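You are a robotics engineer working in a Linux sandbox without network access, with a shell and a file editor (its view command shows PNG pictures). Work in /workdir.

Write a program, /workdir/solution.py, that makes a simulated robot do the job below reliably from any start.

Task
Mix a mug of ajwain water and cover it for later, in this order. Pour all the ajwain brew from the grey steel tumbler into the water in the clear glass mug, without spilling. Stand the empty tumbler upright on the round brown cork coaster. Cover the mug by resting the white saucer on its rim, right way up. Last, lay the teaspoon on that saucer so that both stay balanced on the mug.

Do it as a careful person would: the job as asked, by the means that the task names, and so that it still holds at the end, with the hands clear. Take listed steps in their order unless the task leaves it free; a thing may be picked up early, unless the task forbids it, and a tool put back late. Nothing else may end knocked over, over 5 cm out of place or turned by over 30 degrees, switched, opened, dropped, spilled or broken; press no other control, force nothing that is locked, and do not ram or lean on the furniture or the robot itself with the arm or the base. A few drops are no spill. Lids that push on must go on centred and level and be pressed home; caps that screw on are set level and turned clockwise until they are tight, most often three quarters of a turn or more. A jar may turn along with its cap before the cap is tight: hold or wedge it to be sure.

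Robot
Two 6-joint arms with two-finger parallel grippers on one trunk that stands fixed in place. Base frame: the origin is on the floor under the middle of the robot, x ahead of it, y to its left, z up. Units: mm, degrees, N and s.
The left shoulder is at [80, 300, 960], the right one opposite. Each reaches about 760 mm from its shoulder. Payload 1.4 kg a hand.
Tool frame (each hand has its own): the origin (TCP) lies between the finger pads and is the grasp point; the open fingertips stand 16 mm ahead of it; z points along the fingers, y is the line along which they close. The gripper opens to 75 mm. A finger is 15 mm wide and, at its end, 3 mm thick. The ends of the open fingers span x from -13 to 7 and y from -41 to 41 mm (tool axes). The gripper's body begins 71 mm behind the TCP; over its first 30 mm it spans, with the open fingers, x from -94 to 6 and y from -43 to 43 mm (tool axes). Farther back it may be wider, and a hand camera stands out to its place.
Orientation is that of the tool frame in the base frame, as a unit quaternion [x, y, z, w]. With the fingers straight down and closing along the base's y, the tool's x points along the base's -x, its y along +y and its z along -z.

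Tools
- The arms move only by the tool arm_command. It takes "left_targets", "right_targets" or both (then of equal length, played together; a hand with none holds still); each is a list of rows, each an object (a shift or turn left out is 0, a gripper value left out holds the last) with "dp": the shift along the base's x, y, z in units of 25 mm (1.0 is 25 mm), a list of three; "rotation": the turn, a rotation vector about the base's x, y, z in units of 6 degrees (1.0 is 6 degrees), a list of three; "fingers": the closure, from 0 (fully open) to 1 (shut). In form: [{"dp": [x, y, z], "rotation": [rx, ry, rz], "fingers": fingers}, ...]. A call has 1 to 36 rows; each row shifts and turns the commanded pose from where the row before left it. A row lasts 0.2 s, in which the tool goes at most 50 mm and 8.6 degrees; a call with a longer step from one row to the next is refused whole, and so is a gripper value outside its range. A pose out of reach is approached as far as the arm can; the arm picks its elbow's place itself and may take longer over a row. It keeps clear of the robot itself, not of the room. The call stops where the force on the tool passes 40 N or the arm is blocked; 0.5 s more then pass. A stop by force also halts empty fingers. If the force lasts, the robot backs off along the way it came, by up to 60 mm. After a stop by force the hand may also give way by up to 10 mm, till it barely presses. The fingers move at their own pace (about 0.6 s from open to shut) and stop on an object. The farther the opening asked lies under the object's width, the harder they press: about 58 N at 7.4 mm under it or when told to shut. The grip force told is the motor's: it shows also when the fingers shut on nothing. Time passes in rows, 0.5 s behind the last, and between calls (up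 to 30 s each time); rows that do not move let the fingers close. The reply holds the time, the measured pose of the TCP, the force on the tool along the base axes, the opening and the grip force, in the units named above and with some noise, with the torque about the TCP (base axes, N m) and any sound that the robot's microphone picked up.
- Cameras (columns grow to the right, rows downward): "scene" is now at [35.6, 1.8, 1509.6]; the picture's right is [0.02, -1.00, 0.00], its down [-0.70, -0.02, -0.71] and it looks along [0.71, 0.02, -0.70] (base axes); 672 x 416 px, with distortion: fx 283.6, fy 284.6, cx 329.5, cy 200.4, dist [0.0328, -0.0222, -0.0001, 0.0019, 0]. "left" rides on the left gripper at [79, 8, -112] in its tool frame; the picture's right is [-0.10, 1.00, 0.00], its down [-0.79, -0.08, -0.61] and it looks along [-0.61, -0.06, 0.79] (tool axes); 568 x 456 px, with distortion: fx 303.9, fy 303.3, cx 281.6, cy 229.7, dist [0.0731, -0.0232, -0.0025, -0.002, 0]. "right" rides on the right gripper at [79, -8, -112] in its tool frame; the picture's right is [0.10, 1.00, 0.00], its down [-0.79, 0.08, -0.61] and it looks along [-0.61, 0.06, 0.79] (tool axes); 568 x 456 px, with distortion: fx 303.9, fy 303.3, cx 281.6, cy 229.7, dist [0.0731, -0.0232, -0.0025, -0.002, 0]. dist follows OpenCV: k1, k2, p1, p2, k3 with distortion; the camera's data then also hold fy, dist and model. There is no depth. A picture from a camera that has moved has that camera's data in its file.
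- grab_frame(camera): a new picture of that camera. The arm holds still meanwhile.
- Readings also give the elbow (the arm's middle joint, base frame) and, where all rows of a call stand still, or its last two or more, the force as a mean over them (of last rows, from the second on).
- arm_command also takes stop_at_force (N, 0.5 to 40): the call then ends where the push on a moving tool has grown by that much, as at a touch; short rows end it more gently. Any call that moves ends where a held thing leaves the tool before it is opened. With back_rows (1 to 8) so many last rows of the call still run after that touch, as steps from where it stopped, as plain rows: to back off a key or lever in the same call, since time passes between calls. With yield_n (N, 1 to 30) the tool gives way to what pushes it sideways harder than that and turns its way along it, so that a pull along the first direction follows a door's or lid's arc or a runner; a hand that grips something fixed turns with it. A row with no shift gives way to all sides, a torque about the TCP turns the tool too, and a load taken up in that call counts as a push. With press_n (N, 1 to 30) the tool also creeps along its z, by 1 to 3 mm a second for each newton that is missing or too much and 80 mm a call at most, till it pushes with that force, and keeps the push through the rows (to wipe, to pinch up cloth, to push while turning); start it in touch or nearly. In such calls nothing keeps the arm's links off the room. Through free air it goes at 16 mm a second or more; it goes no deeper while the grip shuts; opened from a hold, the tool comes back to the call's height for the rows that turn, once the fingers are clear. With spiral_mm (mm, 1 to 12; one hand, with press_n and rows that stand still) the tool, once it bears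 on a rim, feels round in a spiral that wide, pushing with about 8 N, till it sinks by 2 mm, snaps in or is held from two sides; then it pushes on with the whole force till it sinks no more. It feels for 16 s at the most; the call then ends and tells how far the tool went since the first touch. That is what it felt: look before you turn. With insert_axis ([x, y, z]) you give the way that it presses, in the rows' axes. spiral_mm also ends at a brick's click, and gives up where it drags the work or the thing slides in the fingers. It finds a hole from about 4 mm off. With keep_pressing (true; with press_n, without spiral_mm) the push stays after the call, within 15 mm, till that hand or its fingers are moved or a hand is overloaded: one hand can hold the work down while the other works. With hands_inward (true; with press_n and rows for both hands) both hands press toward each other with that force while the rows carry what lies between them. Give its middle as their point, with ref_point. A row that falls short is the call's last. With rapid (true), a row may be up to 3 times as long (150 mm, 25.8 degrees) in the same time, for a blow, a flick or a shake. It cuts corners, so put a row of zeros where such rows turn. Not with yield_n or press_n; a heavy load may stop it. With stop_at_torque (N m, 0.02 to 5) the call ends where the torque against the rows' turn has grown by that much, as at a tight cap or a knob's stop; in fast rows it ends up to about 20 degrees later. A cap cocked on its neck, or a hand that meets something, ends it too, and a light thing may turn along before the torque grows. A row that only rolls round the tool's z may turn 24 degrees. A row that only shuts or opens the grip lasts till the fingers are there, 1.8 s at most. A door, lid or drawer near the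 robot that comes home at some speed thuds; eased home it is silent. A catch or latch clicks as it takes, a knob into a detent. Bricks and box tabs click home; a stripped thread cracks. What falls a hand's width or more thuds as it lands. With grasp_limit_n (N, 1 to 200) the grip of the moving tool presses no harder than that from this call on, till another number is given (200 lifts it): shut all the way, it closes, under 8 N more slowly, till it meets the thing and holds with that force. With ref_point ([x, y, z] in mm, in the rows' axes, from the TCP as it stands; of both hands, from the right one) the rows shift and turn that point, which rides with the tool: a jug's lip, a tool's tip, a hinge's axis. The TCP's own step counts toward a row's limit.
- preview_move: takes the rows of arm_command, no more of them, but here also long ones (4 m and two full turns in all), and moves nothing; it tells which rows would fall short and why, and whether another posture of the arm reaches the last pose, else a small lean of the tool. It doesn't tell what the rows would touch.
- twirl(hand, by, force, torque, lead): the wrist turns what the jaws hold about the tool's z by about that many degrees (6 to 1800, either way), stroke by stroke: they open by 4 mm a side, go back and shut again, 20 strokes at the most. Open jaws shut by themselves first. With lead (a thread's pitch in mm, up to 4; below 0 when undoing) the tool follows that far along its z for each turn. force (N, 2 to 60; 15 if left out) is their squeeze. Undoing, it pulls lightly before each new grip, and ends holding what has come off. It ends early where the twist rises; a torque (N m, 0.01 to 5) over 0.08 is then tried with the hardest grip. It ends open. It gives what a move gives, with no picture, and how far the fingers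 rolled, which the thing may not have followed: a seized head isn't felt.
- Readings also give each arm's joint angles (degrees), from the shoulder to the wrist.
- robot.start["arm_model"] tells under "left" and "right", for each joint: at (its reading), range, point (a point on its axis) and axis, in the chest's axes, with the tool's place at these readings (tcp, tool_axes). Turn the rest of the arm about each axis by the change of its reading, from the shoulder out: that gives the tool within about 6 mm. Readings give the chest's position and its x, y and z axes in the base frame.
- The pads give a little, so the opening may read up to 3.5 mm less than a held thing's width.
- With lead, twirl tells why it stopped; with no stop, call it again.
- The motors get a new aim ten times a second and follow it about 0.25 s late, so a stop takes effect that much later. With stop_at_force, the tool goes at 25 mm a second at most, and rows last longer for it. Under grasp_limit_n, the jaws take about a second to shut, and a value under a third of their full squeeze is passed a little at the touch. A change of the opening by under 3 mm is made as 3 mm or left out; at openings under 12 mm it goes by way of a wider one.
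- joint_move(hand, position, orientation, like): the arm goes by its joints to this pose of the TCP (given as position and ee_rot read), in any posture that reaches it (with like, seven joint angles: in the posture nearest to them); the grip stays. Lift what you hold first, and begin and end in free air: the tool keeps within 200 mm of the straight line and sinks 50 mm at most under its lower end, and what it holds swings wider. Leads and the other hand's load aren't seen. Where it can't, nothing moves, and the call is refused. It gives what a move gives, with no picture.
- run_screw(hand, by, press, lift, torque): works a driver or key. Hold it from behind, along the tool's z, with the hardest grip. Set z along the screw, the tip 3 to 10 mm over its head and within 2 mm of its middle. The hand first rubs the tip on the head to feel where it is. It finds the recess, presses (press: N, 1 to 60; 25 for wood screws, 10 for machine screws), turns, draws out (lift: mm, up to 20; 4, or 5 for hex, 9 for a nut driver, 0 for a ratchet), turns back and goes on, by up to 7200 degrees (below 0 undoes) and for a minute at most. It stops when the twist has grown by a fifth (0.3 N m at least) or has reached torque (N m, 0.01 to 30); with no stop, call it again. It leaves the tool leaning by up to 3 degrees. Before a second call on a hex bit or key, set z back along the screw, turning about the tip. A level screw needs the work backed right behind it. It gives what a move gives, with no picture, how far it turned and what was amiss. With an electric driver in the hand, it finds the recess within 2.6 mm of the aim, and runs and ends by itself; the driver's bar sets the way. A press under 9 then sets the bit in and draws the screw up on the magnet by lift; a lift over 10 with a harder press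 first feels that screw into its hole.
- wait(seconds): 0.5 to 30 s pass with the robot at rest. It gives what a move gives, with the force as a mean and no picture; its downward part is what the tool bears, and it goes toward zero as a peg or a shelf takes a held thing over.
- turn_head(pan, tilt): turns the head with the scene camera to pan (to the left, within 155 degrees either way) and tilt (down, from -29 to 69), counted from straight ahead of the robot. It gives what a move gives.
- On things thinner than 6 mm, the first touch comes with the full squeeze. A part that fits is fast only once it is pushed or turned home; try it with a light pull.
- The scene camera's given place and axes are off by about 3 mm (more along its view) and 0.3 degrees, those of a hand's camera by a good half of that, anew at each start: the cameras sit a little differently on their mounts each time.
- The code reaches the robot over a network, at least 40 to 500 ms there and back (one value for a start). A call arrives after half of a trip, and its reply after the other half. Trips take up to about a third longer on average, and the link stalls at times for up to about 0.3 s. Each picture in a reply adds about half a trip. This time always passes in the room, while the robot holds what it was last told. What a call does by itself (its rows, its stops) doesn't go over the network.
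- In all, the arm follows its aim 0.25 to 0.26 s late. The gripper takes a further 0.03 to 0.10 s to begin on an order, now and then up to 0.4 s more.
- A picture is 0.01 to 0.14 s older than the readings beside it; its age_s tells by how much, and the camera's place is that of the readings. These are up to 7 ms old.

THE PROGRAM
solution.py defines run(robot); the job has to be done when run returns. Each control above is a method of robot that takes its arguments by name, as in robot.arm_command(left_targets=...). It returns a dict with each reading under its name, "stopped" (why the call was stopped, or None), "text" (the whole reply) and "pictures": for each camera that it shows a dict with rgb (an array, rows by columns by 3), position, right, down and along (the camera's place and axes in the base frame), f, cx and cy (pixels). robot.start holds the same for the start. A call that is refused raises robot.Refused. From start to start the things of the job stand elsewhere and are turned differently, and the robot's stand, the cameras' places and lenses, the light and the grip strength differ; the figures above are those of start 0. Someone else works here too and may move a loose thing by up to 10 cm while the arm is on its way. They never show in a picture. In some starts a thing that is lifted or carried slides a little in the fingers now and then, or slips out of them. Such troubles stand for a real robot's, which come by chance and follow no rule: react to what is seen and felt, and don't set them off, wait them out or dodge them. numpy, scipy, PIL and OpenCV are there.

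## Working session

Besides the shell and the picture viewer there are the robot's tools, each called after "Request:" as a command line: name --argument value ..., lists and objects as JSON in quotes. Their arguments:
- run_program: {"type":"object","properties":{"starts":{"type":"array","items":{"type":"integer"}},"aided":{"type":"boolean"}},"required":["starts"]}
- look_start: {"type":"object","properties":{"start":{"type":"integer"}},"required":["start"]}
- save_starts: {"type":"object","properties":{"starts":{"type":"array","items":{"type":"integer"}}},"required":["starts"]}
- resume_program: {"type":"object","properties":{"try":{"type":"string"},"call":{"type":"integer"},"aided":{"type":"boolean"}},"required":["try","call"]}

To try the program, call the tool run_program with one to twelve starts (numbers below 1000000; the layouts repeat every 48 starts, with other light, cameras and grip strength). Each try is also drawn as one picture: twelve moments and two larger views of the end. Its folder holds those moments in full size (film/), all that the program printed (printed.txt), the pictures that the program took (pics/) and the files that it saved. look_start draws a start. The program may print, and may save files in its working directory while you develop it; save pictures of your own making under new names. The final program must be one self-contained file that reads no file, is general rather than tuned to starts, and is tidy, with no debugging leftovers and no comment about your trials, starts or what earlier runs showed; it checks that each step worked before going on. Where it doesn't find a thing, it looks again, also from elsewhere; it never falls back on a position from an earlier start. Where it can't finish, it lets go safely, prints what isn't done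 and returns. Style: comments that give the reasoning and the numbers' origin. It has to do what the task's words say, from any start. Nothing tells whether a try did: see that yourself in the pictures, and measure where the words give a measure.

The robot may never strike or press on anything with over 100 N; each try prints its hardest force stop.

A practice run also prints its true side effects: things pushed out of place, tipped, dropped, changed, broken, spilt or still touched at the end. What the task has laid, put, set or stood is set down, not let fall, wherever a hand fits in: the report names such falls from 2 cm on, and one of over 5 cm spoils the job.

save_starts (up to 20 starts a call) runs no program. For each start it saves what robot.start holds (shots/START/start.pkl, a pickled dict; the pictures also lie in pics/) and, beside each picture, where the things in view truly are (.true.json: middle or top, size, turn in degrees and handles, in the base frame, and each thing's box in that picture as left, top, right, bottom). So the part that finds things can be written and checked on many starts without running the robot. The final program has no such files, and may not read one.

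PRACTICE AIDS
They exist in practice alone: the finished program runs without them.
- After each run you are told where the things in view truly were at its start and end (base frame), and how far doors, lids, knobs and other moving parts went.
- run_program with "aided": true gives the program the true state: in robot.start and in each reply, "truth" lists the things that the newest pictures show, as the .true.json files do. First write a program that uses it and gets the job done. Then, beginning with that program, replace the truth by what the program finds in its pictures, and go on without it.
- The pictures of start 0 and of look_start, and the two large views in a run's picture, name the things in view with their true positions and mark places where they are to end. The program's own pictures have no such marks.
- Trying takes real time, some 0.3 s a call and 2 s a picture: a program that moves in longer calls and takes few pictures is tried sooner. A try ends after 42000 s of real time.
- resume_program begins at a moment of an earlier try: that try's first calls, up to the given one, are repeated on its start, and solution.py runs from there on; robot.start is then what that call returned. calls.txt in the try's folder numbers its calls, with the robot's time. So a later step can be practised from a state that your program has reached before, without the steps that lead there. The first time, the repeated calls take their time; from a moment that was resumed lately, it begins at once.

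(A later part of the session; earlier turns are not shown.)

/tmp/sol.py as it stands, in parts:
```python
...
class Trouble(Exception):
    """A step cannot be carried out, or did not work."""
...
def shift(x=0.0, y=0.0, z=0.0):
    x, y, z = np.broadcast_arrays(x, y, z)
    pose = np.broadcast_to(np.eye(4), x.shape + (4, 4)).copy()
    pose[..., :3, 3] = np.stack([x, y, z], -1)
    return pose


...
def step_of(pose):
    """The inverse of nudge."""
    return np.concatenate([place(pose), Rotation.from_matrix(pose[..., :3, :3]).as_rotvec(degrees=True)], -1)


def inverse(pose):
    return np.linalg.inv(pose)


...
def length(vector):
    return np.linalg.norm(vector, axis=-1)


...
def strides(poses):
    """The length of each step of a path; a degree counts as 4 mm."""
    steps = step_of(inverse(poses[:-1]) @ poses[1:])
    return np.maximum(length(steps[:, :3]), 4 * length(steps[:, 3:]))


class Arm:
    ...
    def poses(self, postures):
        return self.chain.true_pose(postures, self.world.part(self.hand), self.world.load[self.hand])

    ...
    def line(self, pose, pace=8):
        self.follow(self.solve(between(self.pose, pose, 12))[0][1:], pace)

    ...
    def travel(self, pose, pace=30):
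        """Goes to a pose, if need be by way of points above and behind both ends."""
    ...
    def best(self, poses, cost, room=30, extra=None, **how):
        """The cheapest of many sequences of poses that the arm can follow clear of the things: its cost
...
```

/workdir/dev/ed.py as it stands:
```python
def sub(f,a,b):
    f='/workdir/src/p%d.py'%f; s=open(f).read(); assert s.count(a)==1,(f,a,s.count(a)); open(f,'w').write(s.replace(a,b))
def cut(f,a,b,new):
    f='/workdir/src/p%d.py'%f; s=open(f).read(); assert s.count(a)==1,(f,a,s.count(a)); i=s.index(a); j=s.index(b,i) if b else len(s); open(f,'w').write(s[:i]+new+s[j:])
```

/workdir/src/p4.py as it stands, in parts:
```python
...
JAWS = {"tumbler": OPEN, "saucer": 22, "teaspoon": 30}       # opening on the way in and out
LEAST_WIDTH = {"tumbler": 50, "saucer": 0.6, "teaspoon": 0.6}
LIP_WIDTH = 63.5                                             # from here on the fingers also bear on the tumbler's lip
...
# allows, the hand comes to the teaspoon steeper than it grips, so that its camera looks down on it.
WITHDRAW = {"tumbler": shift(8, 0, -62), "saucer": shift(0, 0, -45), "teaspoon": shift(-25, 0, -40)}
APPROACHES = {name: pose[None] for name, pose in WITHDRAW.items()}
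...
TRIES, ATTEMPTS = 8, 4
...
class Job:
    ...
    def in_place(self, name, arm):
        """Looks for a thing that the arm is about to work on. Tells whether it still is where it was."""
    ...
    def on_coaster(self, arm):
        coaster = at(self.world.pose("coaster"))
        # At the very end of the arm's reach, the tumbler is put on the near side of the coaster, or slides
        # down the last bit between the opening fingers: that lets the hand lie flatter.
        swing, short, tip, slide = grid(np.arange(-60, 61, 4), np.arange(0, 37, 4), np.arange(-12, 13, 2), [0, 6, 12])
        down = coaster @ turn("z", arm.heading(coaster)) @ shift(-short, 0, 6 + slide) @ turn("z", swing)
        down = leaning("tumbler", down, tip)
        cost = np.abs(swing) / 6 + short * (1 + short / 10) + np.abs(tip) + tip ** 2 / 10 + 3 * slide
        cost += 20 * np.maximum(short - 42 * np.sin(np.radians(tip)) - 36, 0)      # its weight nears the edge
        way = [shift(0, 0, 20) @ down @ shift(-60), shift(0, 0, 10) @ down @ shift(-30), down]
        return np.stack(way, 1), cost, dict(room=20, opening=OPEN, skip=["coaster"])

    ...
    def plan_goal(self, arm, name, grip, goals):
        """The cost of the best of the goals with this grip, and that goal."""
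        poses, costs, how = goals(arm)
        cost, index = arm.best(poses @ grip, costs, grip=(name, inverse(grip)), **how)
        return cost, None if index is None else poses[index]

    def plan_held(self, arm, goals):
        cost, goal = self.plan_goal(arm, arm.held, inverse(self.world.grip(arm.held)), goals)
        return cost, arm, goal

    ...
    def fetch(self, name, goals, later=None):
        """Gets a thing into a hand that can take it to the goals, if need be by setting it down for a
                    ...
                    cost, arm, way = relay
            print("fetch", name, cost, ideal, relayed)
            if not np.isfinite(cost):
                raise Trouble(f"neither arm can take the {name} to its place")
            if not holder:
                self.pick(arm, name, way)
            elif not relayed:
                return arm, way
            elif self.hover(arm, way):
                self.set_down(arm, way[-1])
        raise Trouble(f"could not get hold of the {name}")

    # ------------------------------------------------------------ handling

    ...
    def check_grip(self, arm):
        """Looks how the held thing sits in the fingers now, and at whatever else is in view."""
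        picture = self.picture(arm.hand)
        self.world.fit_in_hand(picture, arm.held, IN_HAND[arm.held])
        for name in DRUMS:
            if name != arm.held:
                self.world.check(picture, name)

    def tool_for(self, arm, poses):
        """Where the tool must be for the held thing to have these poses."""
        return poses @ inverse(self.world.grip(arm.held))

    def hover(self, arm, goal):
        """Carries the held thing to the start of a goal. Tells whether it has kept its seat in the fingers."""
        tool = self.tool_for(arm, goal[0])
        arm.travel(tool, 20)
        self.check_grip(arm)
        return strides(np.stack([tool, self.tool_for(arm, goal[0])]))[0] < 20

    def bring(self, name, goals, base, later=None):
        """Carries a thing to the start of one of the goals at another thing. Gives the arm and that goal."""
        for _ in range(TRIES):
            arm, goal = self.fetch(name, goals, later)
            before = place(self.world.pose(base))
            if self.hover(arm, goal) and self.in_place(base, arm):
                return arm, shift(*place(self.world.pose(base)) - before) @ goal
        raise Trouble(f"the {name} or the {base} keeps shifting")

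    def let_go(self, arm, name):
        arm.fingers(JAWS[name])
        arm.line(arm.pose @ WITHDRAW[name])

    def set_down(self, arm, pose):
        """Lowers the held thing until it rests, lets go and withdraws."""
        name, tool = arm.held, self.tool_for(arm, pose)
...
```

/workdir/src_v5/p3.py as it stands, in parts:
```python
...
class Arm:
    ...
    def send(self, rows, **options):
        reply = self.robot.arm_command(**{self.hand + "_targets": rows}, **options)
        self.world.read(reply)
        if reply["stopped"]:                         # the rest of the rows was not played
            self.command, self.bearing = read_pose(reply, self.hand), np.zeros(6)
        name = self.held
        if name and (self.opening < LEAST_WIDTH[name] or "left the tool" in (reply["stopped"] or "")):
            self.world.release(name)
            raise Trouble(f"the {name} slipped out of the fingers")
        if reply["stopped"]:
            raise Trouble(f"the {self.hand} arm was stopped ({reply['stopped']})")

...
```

View /workdir/dev/t.png

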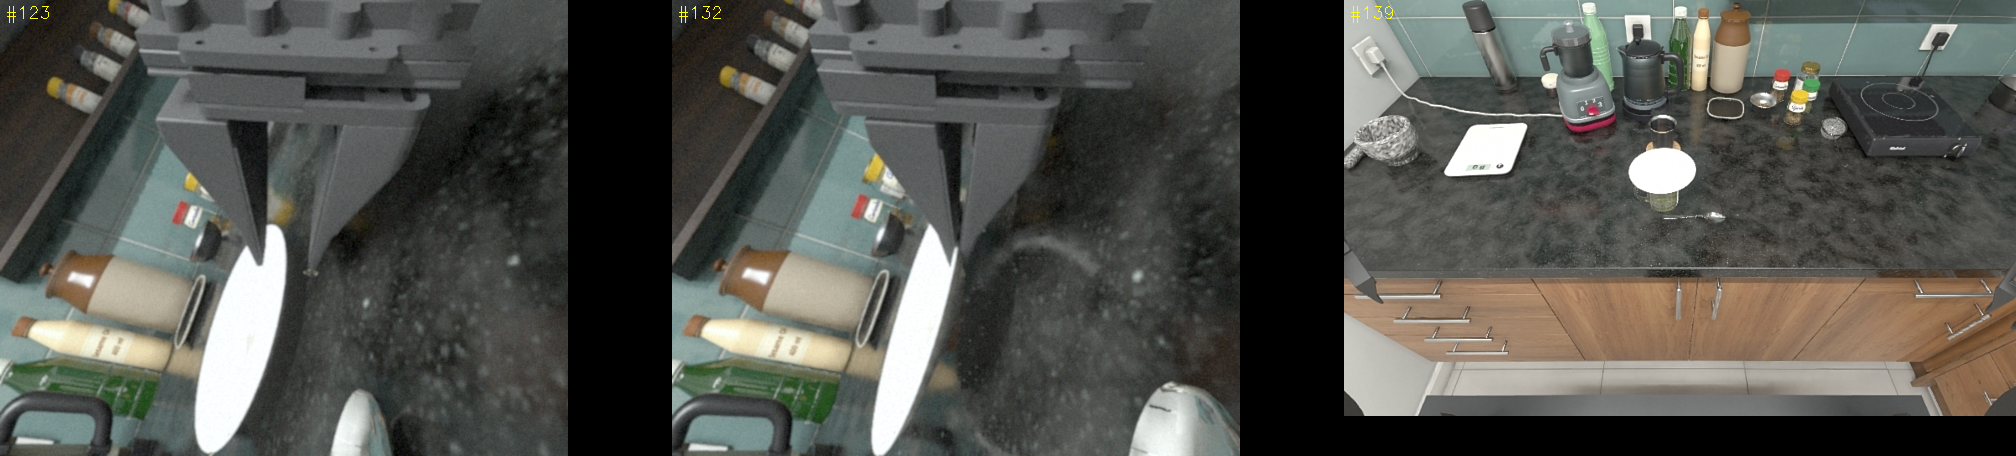

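```bash
cd /workdir/dev; cat > e6.py <<'EOF'
from ed import *
sub(4,'"tumbler": shift(8, 0, -62)','"tumbler": shift(-18, 0, -60)')
sub(4,'way = [shift(0, 0, 20) @ down @ shift(-60), shift(0, 0, 10) @ down @ shift(-30), down]','way = [shift(0, 0, 28 * share) @ down @ shift(-54 * share) for share in (1, 0.5, 0)]   # also the hand\'s way out')
sub(4,'LEAST_WIDTH = {"tumbler": 50, "saucer": 0.6, "teaspoon": 0.6}','LEAST_WIDTH = {"tumbler": 50, "saucer": 0.15, "teaspoon": 0.15}     # the pads give, so thin things read thinner')
sub(3,'''        if name and (self.opening < LEAST_WIDTH[name] or "left the tool" in (reply["stopped"] or "")):
''','''        if name and "left the tool" in (reply["stopped"] or "") or name == "tumbler" and self.opening < LEAST_WIDTH[name]:
''')
cut(4,'''    def hover(self, arm, goal):''','''    def let_go(''','''    def hover(self, arm, goal):
        """Carries the held thing to the start of a goal, and looks how it has come through."""
        arm.travel(self.tool_for(arm, goal[0]), 20)
        self.check_grip(arm)

    def confirm(self, arm, goals):
        """Plans afresh with all that is known now. Gives the goal if the hand is close to its start."""
        goal = self.plan_held(arm, goals)[2]
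        if goal is not None and strides(np.stack([arm.pose, self.tool_for(arm, goal[0])]))[0] < 45:
            arm.line(self.tool_for(arm, goal[0]))
            return goal

    def bring(self, name, goals, base, later=None):
        """Carries a thing to the start of one of the goals at another thing. Gives the arm and that goal."""
        for _ in range(TRIES):
            arm, goal = self.fetch(name, goals, later)
            self.hover(arm, goal)
            if self.in_place(base, arm) and (goal := self.confirm(arm, goals)) is not None:
                return arm, goal
        raise Trouble(f"the {name} or the {base} keeps shifting")

''')
sub(4,'''            elif self.hover(arm, way):
                self.set_down(arm, way[-1])
''','''            else:
                self.hover(arm, way)
                if (way := self.confirm(arm, aside)) is not None:
                    self.set_down(arm, way[-1])
''')
sub(4,'''        cost, index = arm.best(poses @ grip, costs, grip=(name, inverse(grip)), **how)
''','''        if arm.held == name:                         # of goals that are alike, it keeps to the one at hand
            away = step_of(inverse(arm.pose) @ poses[:, 0] @ grip)
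            costs = costs + np.minimum(length(away[:, :3]) + 4 * length(away[:, 3:]), 60) / 4
        cost, index = arm.best(poses @ grip, costs, grip=(name, inverse(grip)), **how)
''')
EOF
PYTHONPATH=. python e6.py; grep -n "RELAY" ../src/p4.py;  sh simall.sh "[30,34,40,25,24,22,1,2,3,4,5,7]"
```

```text
19:RELAY = 50                                                   # the cost of setting a thing down for a new grip
296:                    cost += min(self.plan_goal(arm, name, grip, later)[0], RELAY)
309:                if cost < RELAY:
316:            if ideal + RELAY * (2 if later and not holder else 1) < cost:
319:                relayed = relay[0] + ideal + RELAY < cost
1 13s 224 31 tum:R0 29 29 [off 0 lean 2 sl 10 gap 51] 2 sau:R0 16 43 tea:L21 43 [off 0 lean 14 sl 10 gap 52] Done. 
2 9s 215 16 tum:L0 31 15 [off 0 lean 0 sl 46 gap 67] 2 sau:R0 16 23 tea:L6 24 [off 10 lean 4 sl 15 gap 100] Done. 
3 18s 207 28 tum:L0 43 15 [off 0 lean 0 sl 69 gap 57] 2 sau:L1 16 60 tea:R6 62 62 [off 10 lean 8 sl 10 gap 85] Done. 
4 9s 213 30 tum:L0 44 15 [off 0 lean 0 sl 55 gap 100] 2 sau:R1 16 34 tea:R6 35 [off 0 lean 0 sl 8 gap 100] Done. 
5 21s 205 14 tum:L0 29 15 [off 0 lean 0 sl 41 gap 65] 2 sau:R0 16 9 tea:R15 22 [off 0 lean 4 sl 34 gap 80] Done. 
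7 8s 204 24 tum:R0 35 19 [off 0 lean 0 sl 15 gap 49] 5 sau:R0 16 36 tea:R6 37 [off 10 lean 0 sl 12 gap 96] Done. 
22 17s 257 200 tum:R2 124 124 17 [off 0 lean 0 sl 23 gap 69] 2 sau:R1 16 54r tea:L6 inf 15r [off 255 lean 0 sl 45 gap 62] 102 tea:R0 79 79 [off 10 lean 12 sl 7 gap 100] Done. 
24 23s 291 7r tum:L0 inf 22r [off 450 lean 0 sl 50 gap 40] 248 tum:R2 123 123 inf 21r [off 450 lean 0 sl 55 gap 43] 119 tum:L1 104 104 [off 16 lean 8 sl 4 gap 100] 2 sau:R1 16 116 tea:R0 79 79 [off 10 lean 12 sl 8 gap 100] Done. 
25 24s 264 66 tum:R0 29 869 16r [off 331 lean 0 sl 50 gap 83] 272 tum:R2 196 196 [off 24 lean 10 sl 2 gap 41] 3 sau:R0 16 32 tea:R6 21 [off 0 lean 4 sl 56 gap 100] Done. 
30 97s 232 65 tum:L0 25 inf 27r [off 289 lean 0 sl 53 gap 83] 542 tum:L3 277 277 [off 0 lean 10 sl 1 gap 9] 2 sau:R1 16 34 tea:R21 42 [off 10 lean 14 sl 11 gap 60] Done. HANDLE 12 tumbler
34 21s 264 64 tum:L0 29 333 27r [off 318 lean 0 sl 53 gap 92] 199 tum:L1 184 184 [off 20 lean 10 sl 1 gap 29] 4 sau:R0 16 24 tea:L15 22 [off 0 lean 4 sl 36 gap 100] Done. 
40 58s 238 65 tum:L0 30 393 25r [off 292 lean 0 sl 42 gap 86] 187 tum:L1 172 172 [off 12 lean 8 sl 1 gap 5] 2 sau:R0 16 66 tea:R21 23 [off 0 lean 4 sl 28 gap 60] Done. HANDLE 14 tumbler
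```

```bash
cd /workdir; ls; cat dev/mk.sh; wc -l src/*.py; cat src/p1.py
```

```text
dev
pics
runs
shots
solution.py
src
src_v1
src_v2
src_v3
src_v4
src_v5
start0
cd /workdir; cat src/p1.py src/p2.py src/p3.py src/p4.py dev/wrap.py dev/wrap2.py > solution.py; python -c "import ast;ast.parse(open('solution.py').read())"
  233 src/p1.py
  437 src/p2.py
  217 src/p3.py
  550 src/p4.py
 1437 total
import contextlib
import copy
import itertools

import cv2
import numpy as np
from scipy.spatial import KDTree
from scipy.spatial.transform import Rotation

# Units: mm, degrees, N. Poses are 4x4 matrices; most helpers take whole stacks of them.
COUNTER = 910.0                        # height of the worktop
SIDES = {"left": 1, "right": -1}       # sign of each shoulder's y
OPEN = 75.0                            # the gripper's full opening


class Trouble(Exception):
    """A step cannot be carried out, or did not work."""


# ---------------------------------------------------------------- geometry

def shift(x=0.0, y=0.0, z=0.0):
    x, y, z = np.broadcast_arrays(x, y, z)
    pose = np.broadcast_to(np.eye(4), x.shape + (4, 4)).copy()
    pose[..., :3, 3] = np.stack([x, y, z], -1)
    return pose


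def turn(axis, degrees):
    i, j = {"x": (1, 2), "y": (2, 0), "z": (0, 1)}[axis]
    angle = np.radians(degrees)
    pose = shift(0 * angle)
    pose[..., i, i] = pose[..., j, j] = np.cos(angle)
    pose[..., j, i], pose[..., i, j] = np.sin(angle), -np.sin(angle)
    return pose


def nudge(step):
    """The pose that is a shift (first three numbers) and a rotation vector (last three)."""
    step = np.asarray(step, float)
    pose = shift(step[..., 0], step[..., 1], step[..., 2])
    pose[..., :3, :3] = Rotation.from_rotvec(step[..., 3:6], degrees=True).as_matrix()
    return pose


def step_of(pose):
    """The inverse of nudge."""
    return np.concatenate([place(pose), Rotation.from_matrix(pose[..., :3, :3]).as_rotvec(degrees=True)], -1)


def inverse(pose):
    return np.linalg.inv(pose)


def carry(pose, points):
    return np.asarray(points, float) @ np.swapaxes(pose[..., :3, :3], -1, -2) + pose[..., None, :3, 3]


def place(pose):
    return pose[..., :3, 3]


def lean(pose):
    """Angle of the pose's z axis from the vertical."""
    return np.degrees(np.arccos(np.clip(pose[..., 2, 2], -1, 1)))


def bearing(vector):
    return np.degrees(np.arctan2(vector[..., 1], vector[..., 0]))


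def wrap(degrees):
    return (degrees + 180) % 360 - 180


def length(vector):
    return np.linalg.norm(vector, axis=-1)


def grid(*axes):
    """Every combination of the given values, as one flat array for each axis."""
    return [a.ravel().astype(float) for a in np.meshgrid(*axes, indexing="ij")]


def arc(radius, height, start=-180, end=180, count=48):
    angle = np.radians(start + (end - start) * (np.arange(count) + 0.5) / count)
    return np.column_stack([radius * np.cos(angle), radius * np.sin(angle), np.full(count, float(height))])


def aim(heading, pitch, roll=0.0):
    """Tool orientation: fingers along the heading, pitched below the horizontal. At roll 0 they
    close sideways and the hand camera hangs underneath."""
    return turn("z", heading) @ turn("y", pitch) @ turn("x", roll) @ turn("y", 90.0)


def read_pose(reply, hand):
    pose = shift(*reply[hand + "_position"])
    pose[:3, :3] = Rotation.from_quat(reply[hand + "_ee_rot"]).as_matrix()
    return pose


class Picture:
    """One frame with its lens. The pose is the one given with it, errors included."""

    def __init__(self, camera, data):
        self.camera = camera
        self.rgb = cv2.GaussianBlur(np.asarray(data["rgb"], np.float32), (0, 0), 0.7)
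        self.pose = shift(*data["position"])
        axes = np.column_stack([data["right"], data["down"], data["along"]])
        self.pose[:3, :3] = Rotation.from_matrix(axes).as_matrix()
        self.focal = np.array([data["f"], data["fy"]], float)
        self.centre = np.array([data["cx"], data["cy"]], float)
        self.dist = np.array(data["dist"], float)
        self.size = np.array(self.rgb.shape[1::-1])
        self.log = log = np.log(self.rgb + 10)       # logarithms: the same contrast in any light
        edginess = cv2.GaussianBlur(np.hypot(*np.gradient(log, axis=(0, 1))).max(2), (0, 0), 0.8)
        self.channels = np.dstack([log.mean(2), log[..., 0] - log[..., 2], edginess])

    def contrast(self, kind, inner, outer):
        """The step across a thing's edge between pairs of pixels; a clear one is about 1 or more."""
        if kind.endswith("side"):                    # may be lighter or darker than what is behind it
            return 1.5 * length(sample(self.log, inner) - sample(self.log, outer))
        if kind in ("saucer", "coaster"):            # white, and orange
            return (sample(self.rgb, inner) - sample(self.rgb, outer)) @ (
                [0.0033] * 3 if kind == "saucer" else [0.02, 0, -0.02])
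        return (sample(self.log, inner) - sample(self.log, outer)).mean(-1) * (2 if kind == "tumbler" else 3)

    def pixels(self, points):
        """Where points, given in the camera's own frame, show. Those behind it land far outside."""
        depth = np.maximum(points[..., 2], 1.0)
        x, y = points[..., 0] / depth, points[..., 1] / depth
        k1, k2, p1, p2, k3 = self.dist
        r2 = np.minimum(x * x + y * y, 2.5)          # the lens polynomial only holds in the picture
        gain = 1 + r2 * (k1 + r2 * (k2 + r2 * k3))
        bent = [x * gain + 2 * p1 * x * y + p2 * (r2 + 2 * x * x), y * gain + 2 * p2 * x * y + p1 * (r2 + 2 * y * y)]
        return np.stack(bent, -1) * self.focal + self.centre

    def inside(self, pixels, border=3):
        return ((pixels > border) & (pixels < self.size - 1 - border)).all(-1)


def sample(image, pixels):
    """The image's values at any array of pixel places, interpolated."""
    flat = pixels.reshape(-1, 2).astype(np.float32)
    rows = np.pad(flat, ((0, 1024 - len(flat) % 1024), (0, 0))).reshape(-1, 1024, 2)   # remap wants a 2-D map
    values = cv2.remap(image, rows, None, cv2.INTER_LINEAR, borderMode=cv2.BORDER_REPLICATE)
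    return values.reshape((-1,) + image.shape[2:])[:len(flat)].reshape(pixels.shape[:-1] + image.shape[2:])


# ---------------------------------------------------------------- kinematics

class Chain:
    """One arm in closed form. A posture is six angles: the heading of the arm's plane, the pitch of
    the upper arm, the bends of the elbow and of the wrist in that plane, the wrist's yaw and roll."""

    def __init__(self, model, chest):
        real = [0, 1, 3, 4, 5, 6]                    # the list of seven holds one dummy joint
        points = np.array(model["point"])[real] + chest
        axes = np.array(model["axis"])[real]
        tool = shift(*(np.array(model["tcp"]) + chest))
        tool[:3, :3] = Rotation.from_matrix(np.array(model["tool_axes"]).T).as_matrix()
        wrist = points[5] + axes[5] * ((points[4] - points[5]) @ axes[5])    # where the last two axes cross
        self.base = np.r_[points[0, :2], points[1, 2]]
        self.links = [length(a - b) for a, b in itertools.pairwise([self.base, *points[1:4], wrist])]
        self.flange = shift(*-carry(inverse(tool), [wrist])[0])
        posture = self.solve(tool)[0]
        frames = self.frames(posture)
        sense = np.sign([axis @ frame[:3, k] for axis, frame, k in zip(axes, frames, (2, 1, 1, 1, 2, 0))])
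        ends = posture[:, None] + sense[:, None] * (np.array(model["range"])[real] - np.array(model["at"])[real, None])
        self.low, self.high = ends.min(1), ends.max(1)
        self.low[2] = 16.0     # a straighter elbow is all but singular, and would add only 5 mm of reach

    def frames(self, posture):
        """The frames after each of the six joints, and the tool's."""
        angle = np.moveaxis(posture, -1, 0)
        frames = [shift(*self.base) @ turn("z", angle[0])]
        for link, axis, value in zip(self.links + [0.0], "yyyzx", angle[1:]):
            frames.append(frames[-1] @ shift(link) @ turn(axis, value))
        return frames + [frames[-1] @ turn("y", 90.0) @ self.flange]

    def solve(self, tool, least_bend=0.0):
        """The elbow-up posture nearest to a tool pose, and how far the arm is too short for it."""
        wrist = tool @ inverse(self.flange)
        offset = place(wrist) - self.base
        heading = bearing(offset)
        m = turn("z", -heading) @ wrist @ turn("y", -90.0)
        pitch = np.arctan2(-m[..., 2, 0], m[..., 0, 0])
        yaw = np.arcsin(np.clip(m[..., 1, 0], -1, 1))
        roll = np.arctan2(-m[..., 1, 2], m[..., 1, 1])
        shoulder, upper, fore, last = self.links
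        out = length(offset[..., :2]) - shoulder - last * np.cos(pitch)
        up = offset[..., 2] + last * np.sin(pitch)
        span = np.hypot(out, up)
        straightest = np.cos(np.radians(least_bend))
        elbow = np.arccos(np.clip((span ** 2 - upper ** 2 - fore ** 2) / (2 * upper * fore), -1, straightest))
        short = np.maximum(span - np.sqrt(upper ** 2 + fore ** 2 + 2 * upper * fore * straightest), 0)
        lift = -np.arctan2(up, out) - np.arctan2(fore * np.sin(elbow), upper + fore * np.cos(elbow))
        angles = np.degrees(np.stack([lift, elbow, pitch - lift - elbow, yaw, roll], -1))
        return np.concatenate([heading[..., None], wrap(angles)], -1), short

    def slack(self, posture):
        """Degrees left to the nearest joint limit."""
        return np.minimum(posture - self.low, self.high - posture).min(-1)

    def bend(self, posture, error, load):
        """What the joints truly stand beyond their readings: a zero error each (error[:6]), and sag
        under the weight's torque (error[6:10], degrees per N m, for the joints that carry it)."""
        frames = self.frames(posture)
        joints = [place(f) for f in frames]
        hand = place(frames[6] @ shift(-44, 0, -100))
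        # Rough weights of upper arm, forearm, wrist and hand; the sag rates were fitted with these.
        weights = [((joints[1] + joints[2]) / 2, 14), ((joints[2] + joints[3]) / 2, 10), (joints[4], 8),
                   (hand, 7), (joints[6], load)]
        bend = error[..., :6] + 0 * posture
        for joint, axis in ((1, 1), (2, 1), (3, 1), (4, 2)):
            lever = sum(newtons * (point - joints[joint]) for point, newtons in weights[joint - 1:]) / 1000
            about = frames[joint][..., :3, axis]
            torque = lever[..., 0] * about[..., 1] - lever[..., 1] * about[..., 0]
            bend[..., joint] += error[..., 5 + joint] * torque
        return bend

    def footing(self, error):
        """How the arm's mount is shifted (error[10:13]) and tipped (error[13:15])."""
        return shift(*self.base) @ nudge(error[..., 10:16] * [1, 1, 1, 1, 1, 0]) @ shift(*-self.base)

    def true_pose(self, posture, error, load):
        return self.footing(error) @ self.frames(posture + self.bend(posture, error, load))[-1]

    def true_posture(self, tool, error, load):
        """The readings at which the tool truly has this pose, and their slack (below 0: no such)."""
        posture, short = self.solve(inverse(self.footing(error)) @ tool, self.low[2])
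        posture = posture - self.bend(posture, error, load)
        return posture, np.where(short > 0, -short, self.slack(posture))
```

```bash
cd /workdir; cat src/p2.py
```

```text
# ---------------------------------------------------------------- what things look like

# Each thing's frame stands on its foot; the teaspoon's x runs from handle to bowl. For keeping clear
# and for what hides what, a thing is a few upright drums: (place along x, radius, bottom, top).
DRUMS = {
    "saucer": [(0, 75, 13, 20), (0, 50, 0, 13)],
    "coaster": [(0, 50, 0, 6)],
    "tumbler": [(0, 38, 40, 93), (0, 30, 0, 40)],
    "mug": [(0, 39, 0, 90)],
    "teaspoon": [(x, 12, 0, 14) for x in range(-66, 20, 17)] + [(42, 17, 0, 15), (58, 17, 0, 15)],
}
HEIGHT = {name: drums[0][3] for name, drums in DRUMS.items()}
DISH = [30, 75, 76], [5, 19, -50]                     # radii and heights of the saucer's upper side
SEATS = {"coaster": (45, 6), "mug": (35, 89), "saucer": (75, 10)}     # radius and level of what each can bear
GREY, WARMTH, EDGINESS = range(3)                     # the channels of a Picture


def hull(name):
    """Points that enclose a thing."""
    return np.vstack([arc(radius, z, count=16) + [x, 0, 0] for x, radius, bottom, top in DRUMS[name]
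                      for z in np.linspace(bottom, top, 2 + top // 40)])


def walls(radius, low, high, count, x=0.0):
    return np.array([[x, side * radius, z] for side in (1, -1) for z in np.linspace(low, high, count)])


def spoon_bowl(half_length, half_width):
    return arc(1, 8, count=12) * [half_length, half_width, 1] + [50, 0, 0]


def spoon_handle(beside):
    """Both edges of the handle, which narrows and arches up toward the bowl, or lines beside them."""
    x = np.linspace(-68, 18, 12)
    y, z = np.interp(x, [-68, 5], [4.4, 2]) + beside, np.interp(x, [-68, -45, 5], [3, 5, 13])
    return np.vstack([np.column_stack([x, side * y, z]) for side in (1, -1)])


# What tells each thing from the dark worktop: (weight, channel, full contrast, points, points, ...).
# The first points must outshine the others, one by one. For round things x points away from the eye.
PROBES = {
    "saucer": [(0.6, GREY, 1.0, arc(69, 18, count=20), arc(82, 19, count=20)),
               (0.4, GREY, 1.0, arc(30, 6, count=10), arc(88, 19, count=10))],
    "coaster": [(0.5, WARMTH, 0.35, arc(44, 6, count=20), arc(57, 4, count=20)),
                (0.3, GREY, 0.8, arc(44, 6, count=20), arc(57, 4, count=20)),
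                (0.2, WARMTH, 0.35, arc(20, 6, count=8), arc(62, 4, count=8))],
    # The steel wall mirrors the worktop, but the flared lip shines: broad beyond, as a thin line in front.
    "tumbler": [(0.3, GREY, 0.7, arc(35.5, 91, -90, 90, 12), arc(25, 91, -90, 90, 12)),
                (0.2, GREY, 0.5, arc(35.5, 91, -90, 90, 12), arc(46, 91, -90, 90, 12)),
                (0.5, GREY, 0.5, *[arc(radius, 93, 90, 270, 12) for radius in (36, 27, 45)])],
    # Glass and water are a shade lighter than the worktop, most of all at the thick foot.
    "mug": [(0.4, GREY, 0.5, arc(34, 4, 100, 260, 12), arc(45, 0, 100, 260, 12)),
            (0.3, GREY, 0.4, walls(35, 12, 75, 5), walls(45, 12, 75, 5)),
            (0.2, GREY, 0.4, arc(18, 25, count=10), arc(70, 25, count=10)),
            (0.1, GREY, 0.15, arc(37, 90, -80, 80, 10), arc(47, 90, -80, 80, 10))],
    # The bowl always mirrors something bright; the handle may be light or dark, but has edges.
    "teaspoon": [(0.4, GREY, 0.7, spoon_bowl(11, 7), spoon_bowl(34, 24), spoon_bowl(-34, -24)),
                 (0.15, EDGINESS, 0.08, spoon_bowl(20, 13), spoon_bowl(36, 28), spoon_bowl(-36, -28)),
                 (0.45, EDGINESS, 0.05, spoon_handle(0), spoon_handle(11), spoon_handle(11) * [1, -1, 1])],
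    "handle": [(1.0, EDGINESS, 0.05, spoon_handle(0), spoon_handle(11), spoon_handle(11) * [1, -1, 1])],
    "bright spot": [(1.0, GREY, 0.8, arc(7, 8, count=12), arc(30, 5, count=12), arc(-30, 5, count=12))],
}
# The least score of a thing in plain view. Other things in a kitchen stay below it or fail the outline.
LEAST_SCORE = {"saucer": 0.7, "coaster": 0.5, "tumbler": 0.45, "mug": 0.62, "teaspoon": 0.62}


def looks(name, eye):
    """How a thing's edges show from a place in its frame: from low down, they do not stand against the worktop."""
    low = name != "saucer" and eye[2] - HEIGHT[name] < 0.25 * length(eye[:2])
    return name + " side" * int(low)


def outline(kind, eye):
    """The edges of a round thing that show from a place in its frame: points, outward, along."""
    def ring(radius, height, start=-180, end=180, count=72):
        return (arc(radius, height, start, end, count), arc(1, 0, start, end, count),
                arc(1, 0, start + 90, end + 90, count))

    def sides(low_radius, high_radius):
        """Where the sight lines graze the wall."""
        radius = np.tile(np.linspace(low_radius, high_radius, 16), 2)
        grazed = np.arcsin(radius / max(length(eye[:2]), 45))
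        points = walls(1, 6, 82, 16)
        points[:, 0], points[:, 1] = -radius * np.sin(grazed), points[:, 1] * radius * np.cos(grazed)
        return points, walls(1, 0, 0, 16), walls(0, 1, 1, 16)

    def rim(radius, height, near):
        """The near or the far part of a ring."""
        return ring(radius, height, 100, 260, 20) if near else ring(radius, height, -80, 80, 20)

    if kind == "saucer":
        edges = [ring(74.9, 18.8)]
    elif kind == "coaster":
        edges = [ring(49.7, 5.7, -90, 90, 36), ring(49.7, 1.0, 90, 270, 36)]
    elif kind == "coaster side":
        edges = [ring(49.7, 5.7)]
    elif kind == "tumbler":
        edges = [ring(38.0, 93.0)]
    elif kind == "tumbler side":
        edges = [rim(26.5, 0.2, eye[2] > 0), rim(37.5, 93.3, eye[2] < 93), sides(28.2, 33.1)]
    else:
        edges = [ring(38.0, 1.5, 105, 255, 30), rim(38.8, 89.5, eye[2] < 90), sides(38.5, 38.5)]
    return [carry(turn("z", bearing(-eye)), np.vstack(part)) for part in zip(*edges)]


def blocks(opening, side):
    """The hand as six-sided blocks in the tool frame, each given by its corners."""
    def block(*faces):
        return [[x, y, z] for xs, ys, z in faces for x in xs for y in ys]

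    parts = [block(((-94, 6), (-50, 50), -62), ((-94, 6), (-50, 50), -101)),                     # body
             block(((-80, -8), (-36, 36), -101), ((-80, -8), (-36, 36), -200)),                  # wrist
             block(*[((0, x), (8 * side - 13, 8 * side + 13), z) for x, z in ((92, -106), (108, -134))])]   # camera
    for sign in (1, -1):                             # a finger is a wedge that flares at its root
        tip, waist, root = [((x, 7), sign * (opening / 2 + np.array([0, thick])), z)
                            for x, thick, z in ((-6, 3, 16), (-50, 19, -48), (-94, 25, -70))]
        parts += [block(tip, waist), block(waist, root)]
    return np.array(parts, float)


# ---------------------------------------------------------------- where everything is

class World:
    """One Kalman filter over all that is unknown: the errors of both arms and of the scene camera,
    and the pose of each thing. Every picture refines them together, by the outlines that it shows."""

    ARM_MEAN = [0] * 6 + [0.04, 0.15, 0.15, 0.8] + [0, 0, 0, 0, -0.5] + [0] * 6
    # Joint zeros, sag rates, mount shift and tilt (see Chain), then the hand camera's seat.
    ARM_SPREAD = [1, 1.2, 1.8, 3, 2, 3, 0.02, 0.07, 0.15, 0.25, 14, 7, 7, 0.6, 0.6] + [1.7] * 3 + [0.18] * 3
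    SCENE_SPREAD = [3, 3, 5, 0.3, 0.3, 0.3]
    PLAY = [0.5] * 3 + [0.12] * 3                    # what the arm model leaves unexplained in one picture

    def __init__(self, start):
        names = ["scene", "play", *DRUMS]
        self.slots = {"left": np.arange(21), "right": np.arange(21, 42), "blur": np.array([42])}
        self.slots.update({name: 43 + 6 * k + np.arange(6) for k, name in enumerate(names)})
        size = 43 + 6 * len(names)
        self.state, self.cov = np.zeros(size), np.zeros((size, size))
        self.reset("scene", self.SCENE_SPREAD)
        self.chain, self.posture, self.joints, self.opening, self.load, self.seat = {}, {}, {}, {}, {}, {}
        for hand in SIDES:
            self.reset(hand, self.ARM_SPREAD, self.ARM_MEAN)
            self.chain[hand] = Chain(start["arm_model"][hand], np.array(start["chest position"]))
            self.seat[hand] = inverse(read_pose(start, hand)) @ Picture(hand, start["pictures"][hand]).pose
            self.load[hand] = 0.0
        self.last_opening = OPEN                     # when a held thing was last looked at
        self.anchor, self.holder = {}, {}            # a known thing's pose, in the room or in its holder
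        self.read(start)

    def read(self, reply):
        for hand in SIDES:
            if hand + "_position" in reply:
                self.posture[hand] = self.chain[hand].solve(read_pose(reply, hand))[0]
                self.joints[hand], self.opening[hand] = reply[hand + "_joint angles"], reply[hand + "_grip_width"]

    def reset(self, key, spread, mean=0.0):
        slots = self.slots[key]
        self.state[slots] = mean
        self.cov[slots] = self.cov[:, slots] = 0
        self.cov[slots, slots] = np.square(spread)

    def put(self, name, pose, spread, holder=None):
        """Takes a thing to be at this pose in the room; from now on it rides with its holder. The
        spread is along and about the holder's axes, or else its own."""
        self.anchor[name] = inverse(self.tool(holder)) @ pose if holder else pose
        self.holder[name] = holder
        if holder:
            self.last_opening = self.opening[holder]
        self.reset(name, spread)

    def part(self, key, state=None):
        return (self.state if state is None else state)[..., self.slots[key]]

    def tool(self, hand, state=None):
        return self.chain[hand].true_pose(self.posture[hand], self.part(hand, state), self.load[hand])

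    def grip(self, name, state=None):
        """A held thing's pose in the tool frame."""
        return nudge(self.part(name, state)) @ self.anchor[name]

    def pose(self, name, state=None):
        if self.holder[name]:
            return self.tool(self.holder[name], state) @ self.grip(name, state)
        return self.anchor[name] @ nudge(self.part(name, state))

    def offset(self, name, base):
        """How far one thing stands beside another, along x and y."""
        return (place(self.pose(name)) - place(self.pose(base)))[:2]

    def release(self, name):
        """Takes a thing that has left the hand to rest on whatever is right under it."""
        pose = self.pose(name)
        levels = [place(self.pose(base))[2] + height for base, (radius, height) in SEATS.items()
                  if base != name and length(self.offset(name, base)) < radius]
        self.load[self.holder[name]] = 0.0
        self.stand(name, shift(*place(pose)[:2], max([COUNTER, *levels])) @ turn("z", bearing(pose[:3, 0])))

    def stand(self, name, pose):
        """Takes a thing to rest at about this pose. Only up on the mug can it be out of level."""
        self.put(name, pose, [5, 5, 1, 3, 3, 0] if place(pose)[2] > COUNTER + 20 else [5, 5, 0.3, 0.1, 0.1, 0])

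    def eye(self, picture, state=None):
        if picture.camera == "scene":
            return picture.pose @ nudge(self.part("scene", state))
        seat = self.seat[picture.camera] @ nudge(self.part(picture.camera, state)[..., 15:])
        return self.tool(picture.camera, state) @ seat @ nudge(self.part("play", state))

    def body(self, hand, posture, opening):
        """Corners of the blocks of a hand and its arm, for one posture or a stack of them."""
        chain, error = self.chain[hand], self.part(hand)
        frames = chain.frames(posture + chain.bend(posture, error, self.load[hand]))
        links = [[[x, y, z] for x in (0, span) for y in (-33, 33) for z in (-33, 33)] for span in chain.links[1:]]
        parts = [(frames[6], block) for block in blocks(opening, SIDES[hand])] + list(zip(frames[1:4], links))
        return np.stack([carry(chain.footing(error) @ frame, block) for frame, block in parts], -3)

    def gap(self, name, points, drums=None):
        """How far points are from a thing."""
        local = carry(inverse(self.pose(name)), points)
        gaps = []
        for x, radius, bottom, top in drums or DRUMS[name]:
            out = np.hypot(local[..., 0] - x, local[..., 1]) - radius
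            up = np.maximum(local[..., 2] - top, bottom - local[..., 2])
            gaps.append(np.hypot(np.maximum(out, 0), np.maximum(up, 0)) + np.minimum(np.maximum(out, up), 0))
        return np.min(gaps, 0)

    # ------------------------------------------------------------ pictures

    def develop(self, camera, data):
        """A picture, with the part of it marked that the arms leave free."""
        picture = Picture(camera, data)
        self.reset("play", self.PLAY)
        picture.free = np.ones(picture.rgb.shape[:2], np.uint8)
        to_camera = inverse(self.eye(picture))
        for hand in SIDES:
            for corners in carry(to_camera, self.body(hand, self.posture[hand], self.opening[hand])):
                if corners[:, 2].min() > 5:
                    cv2.fillConvexPoly(picture.free, cv2.convexHull(picture.pixels(corners).astype(np.int32)), 0)
        doubt = 13 if camera == "scene" else 3       # a hand's own fingers show just where they are expected
        picture.free = cv2.erode(picture.free, np.ones((doubt, doubt))).astype(np.float32)
        return picture

    def visible(self, picture, name, points):
        """Which points in the room show in the picture, unhidden by arms and other things."""
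        eye = self.eye(picture)
        pixels = picture.pixels(carry(inverse(eye), points))
        shows = picture.inside(pixels, 6) & (sample(picture.free, pixels) > 0.5)
        sight = place(eye) - points
        reach = np.minimum(np.arange(8, 300, 8)[:, None], length(sight)) / length(sight)
        for other in self.anchor:
            if other not in (name, "teaspoon"):      # that is too thin to hide anything
                shows &= self.gap(other, points + reach[..., None] * sight).min(0) > 0
        return shows

    def project(self, picture, name, kind, state):
        """A thing's outline in the picture: pixels, outward normals, and how the pixels move with the state."""
        states = state + 0.01 * np.vstack([np.zeros(len(state)), np.eye(len(state))])
        seen = inverse(self.eye(picture, states)) @ self.pose(name, states)
        points, outward, along = outline(kind, place(inverse(seen[0])))
        pixels = picture.pixels(carry(seen, points))
        out, tangent = (picture.pixels(carry(seen[0], points + 0.1 * way)) - pixels[0] for way in (outward, along))
        normals = tangent[:, ::-1] * [1, -1] / (length(tangent)[:, None] + 1e-9)
        normals *= np.sign((normals * out).sum(1))[:, None]
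        pixels += self.part("blur", states)[..., None] * normals
        return points, pixels[0], normals, (pixels[1:] - pixels[0]) / 0.01

    def fit(self, picture, name):
        """Fits a thing's outline to the picture, and keeps what that tells if it fits well. Gives the share
        of the outline that fits; 0 if the thing is not where it should be, None if too little of it shows."""
        least = 0.3 if self.holder[name] else 0.4
        self.reset("blur", 0.35)                     # glare widens a bright thing by a part of a pixel
        kind = looks(name, place(inverse(self.pose(name)) @ self.eye(picture)))
        points, pixels, normals, slopes = self.project(picture, name, kind, self.state)
        shows = self.visible(picture, name, carry(self.pose(name), points))
        if shows.mean() < least:
            return None

        # First the outline is tried all over the three ways in which it is most in doubt.
        rows = (slopes * normals).sum(-1).T[shows]
        variances, modes = (part[..., -3:] for part in np.linalg.eigh(rows @ self.cov @ rows.T))
        ways = (self.cov @ rows.T @ modes / np.sqrt(variances)).T
        swings = np.sqrt(2 * variances / len(rows))  # pixels that the outline moves for one spread
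        width = np.clip(0.3 * length(swings), 1.5, 5)
        counts = np.minimum(np.round(4.5 * swings / width), 14)
        trials = np.column_stack(grid(*[np.arange(-count, count + 1) * 3.5 / (count + 0.3) for count in counts]))
        spots = pixels[shows] + np.tensordot(trials @ ways, slopes[:, shows], 1)
        steps = picture.contrast(kind, spots - width * normals[shows], spots + width * normals[shows])
        state = self.state + trials[np.argmax(np.clip(steps, -0.3, 1).mean(1) - 0.004 * length(trials) ** 2)] @ ways

        # Then each point is drawn to the strongest edge across it, within a shrinking range.
        for reach in np.maximum(2.5 * width * 0.65 ** np.arange(6), 2.0):
            points, pixels, normals, slopes = self.project(picture, name, kind, state)
            shows = self.visible(picture, name, carry(self.eye(picture) @ inverse(self.eye(picture, state))
                                                      @ self.pose(name, state), points))
            offsets = np.arange(-reach, reach + 0.1, 0.25)
            spots = pixels[:, None] + normals[:, None] * offsets[:, None]
            steps = picture.contrast(kind, spots - normals[:, None], spots + normals[:, None])
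            steps *= sample(picture.free, spots)     # the edge of a finger is not the thing's
            best = steps.argmax(1)
            miss = offsets[best]
            found = shows & (steps.max(1) > 0.2) & (best > 0) & (best < len(offsets) - 1)
            weights = found / (1 + (2 * miss / reach) ** 4)
            rows = (slopes * normals).sum(-1).T
            pull = self.cov @ rows.T * weights
            damping = np.eye(len(state)) + pull @ rows
            miss_before = miss + rows @ (state - self.state)
            state = self.state + np.linalg.solve(damping, pull @ miss_before)
        if shows.mean() < least:
            return None
        moved = rows @ (state - self.state)
        surprise = (weights * moved) @ (miss_before - moved)     # the correction in spreads, squared
        share = (found & (np.abs(miss) < 1.3)).sum() / shows.sum()
        if share < 0.65 or surprise > 40:
            return 0
        self.state, self.cov = state, np.linalg.solve(damping, self.cov)
        return share

    def fit_in_hand(self, picture, name, spread):
        """Follows a held thing. If its outline fits poorly where it was, tries the ways in which it may
        have slid and swivelled between the pads."""
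        hand, last, slots = self.holder[name], self.grip(name), self.slots[name]
        # The tumbler tapers, so it cannot move much while the opening stays the same.
        steady = name == "tumbler" and abs(self.opening[hand] - self.last_opening) < 0.3
        self.last_opening = self.opening[hand]
        self.cov[slots, slots] += np.square(spread) * (0.03 if steady else 1)
        if name == "tumbler" and not steady:         # the fingers' edges squeeze its lip forward
            self.state[slots[4]] += 4
        before = copy.deepcopy(self)
        share = self.check(picture, name)
        if share is None or share > (0 if steady else 0.75):
            return
        to_beat = 0.85 if steady else share + 0.1
        x, z, swivel = grid([0, 10, -10, 20], [0, 10], [0, 12, -12, 24, 36])
        for seat in shift(x, 0, z + 12) @ turn("y", swivel) @ shift(0, 0, -12) @ last:     # about the fingertips
            trial = copy.deepcopy(before)
            trial.put(name, self.tool(hand) @ seat, spread, hand)
            share = trial.fit(picture, name) or 0
            if share > to_beat:
                self.state, self.cov, self.anchor, to_beat = trial.state, trial.cov, trial.anchor, share + 0.02

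    def match(self, picture, name, poses, probes, enough=1.0):
        """How well a thing would explain the picture at each of many poses, from -1 to 1. A full score
        needs this share of the probes to be in view."""
        seen = (inverse(self.eye(picture)) @ poses).astype(np.float32)
        usable = picture.free.copy()
        for other in set(self.anchor) - {name, "teaspoon"}:      # what shows another thing says nothing of this
            if place(self.pose(other))[2] + HEIGHT[other] > place(poses)[0, 2] + 10:   # unless this lies over it
                corners = carry(inverse(self.eye(picture)) @ self.pose(other), hull(other))
                if corners[:, 2].min() > 5:
                    cv2.fillConvexPoly(usable, cv2.convexHull(picture.pixels(corners).astype(np.int32)), 0)
        image = np.dstack([picture.channels, usable])
        score = share = 0
        for weight, channel, full, inner, *outers in probes:
            pixels = picture.pixels(np.stack([carry(seen, points) for points in (inner, *outers)]))
            values = sample(image, pixels)
            usable = (values[..., 3] * picture.inside(pixels)).min(0)
            contrast = (values[0, ..., channel] - values[1:, ..., channel]) / full
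            score += weight * (np.clip(contrast.min(0), -1, 1) * usable).mean(-1)
            share += weight * usable.mean(-1)
        return score / np.maximum(share, enough)

    def spoon_near(self, picture, pose):
        """The best pose of the teaspoon near a given one, and its score."""
        for size in (1.0, 0.3):
            x, y, yaw = grid(*[np.linspace(-10, 10, 9) * size] * 3)
            poses = pose @ shift(x, y) @ turn("z", yaw)
            scores = self.match(picture, "teaspoon", poses, PROBES["teaspoon"], enough=0.65)
            good = np.maximum(scores - scores.max() + 0.04, 0)       # the peak is flat: take its middle
            pose = pose @ shift(*np.average([x, y], 1, good)) @ turn("z", np.average(yaw, 0, good))
        return pose, scores.max()

    def check(self, picture, name):
        """Like fit, for any thing."""
        if name != "teaspoon":
            return self.fit(picture, name)
        points = carry(self.pose(name), np.vstack([spoon_handle(4), spoon_bowl(28, 20)]))
        sight = place(self.eye(picture)) - place(self.pose(name))
        if (points[:, 2].mean() > COUNTER + 20 or self.holder[name] or sight[2] < 0.42 * length(sight)
                or self.visible(picture, name, points).mean() < 0.8):
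            return None                              # it only stands out on the worktop, and seen from above
        # The bowl alone scores well, so the handle has to prove itself against every other way round it.
        x, y, yaw = grid([0, -4, 4], [0, -4, 4], np.arange(0, 360, 3))
        poses = self.spoon_near(picture, self.pose(name))[0] @ shift(50 + x, y) @ turn("z", yaw) @ shift(-50)
        handles = self.match(picture, name, poses, PROBES["handle"], enough=0.6)
        pose, score = self.spoon_near(picture, poses[handles.argmax()])
        if min(score, handles.max()) < 0.58:
            return 0
        self.stand(name, pose)
        return score

    def find(self, picture, name, anywhere=False):
        """Searches for a thing about where it last was, or on all the worktop within reach."""
        x, y = grid(np.arange(260, 900, 4), np.arange(-600, 600, 4))
        near = np.hypot(x - 60, np.abs(y) - 300) < (680 if name == "teaspoon" else 830)
        if name in self.anchor:                      # others move it by 10 cm; the teaspoon's bowl is 5 cm off
            last = place(self.pose(name))
            about = length(np.column_stack([x, y]) - last[:2]) < 170
            if (name != "teaspoon" and last[2] > COUNTER + 3
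                    and self.find_among(picture, name, shift(x[about], y[about], last[2]))):
                return True
            near = near if anywhere else about
        return self.find_among(picture, name, shift(x[near], y[near], COUNTER))

    def find_among(self, picture, name, spots):
        """Scores a thing at these places, and takes the best one at which its outline fits as well."""
        poses = spots @ turn("z", bearing(place(spots) - place(self.eye(picture))))
        if name == "teaspoon":                       # try it every way round about the likeliest bowls
            bowls = np.argsort(-self.match(picture, name, poses, PROBES["bright spot"]))[:300]
            poses = (poses[bowls, None] @ turn("z", np.arange(0.0, 360, 4)) @ shift(-50)).reshape(-1, 4, 4)
        scores = self.match(picture, name, poses, PROBES[name])
        before = copy.deepcopy((self.state, self.cov, self.anchor, self.holder))
        while scores.max() > LEAST_SCORE[name]:
            best = poses[scores.argmax()]
            self.stand(name, best)
            if self.check(picture, name):
                return True
            scores[length(place(poses) - place(best)) < 40] = 0
        self.state, self.cov, self.anchor, self.holder = before
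        return False

    def colours(self, picture, name, points):
        """The logarithms of red, green and blue at those points of a thing that are in view."""
        points = carry(self.pose(name), points)
        pixels = picture.pixels(carry(inverse(self.eye(picture)), points))
        return sample(picture.log, pixels)[self.visible(picture, name, points)]

    def water_colour(self, picture):
        """The hue of the water in the mug, as two colour differences; not numbers if it is hidden."""
        colours = self.colours(picture, "mug", np.vstack([arc(22, z, count=12) for z in (25, 35, 45)]))
        return np.median(np.diff(colours), 0) if len(colours) > 8 else np.full(2, np.nan)

    def dark_share(self, picture):
        """The share of the saucer's dish that something darker than its white covers."""
        dish = np.vstack([arc(radius, np.interp(radius, *DISH), count=2 * radius) for radius in range(3, 64, 3)])
        grey = self.colours(picture, "saucer", dish).mean(1)
        return (grey < np.median(grey) - 0.12).sum() / len(dish) if len(grey) else 0.0
```

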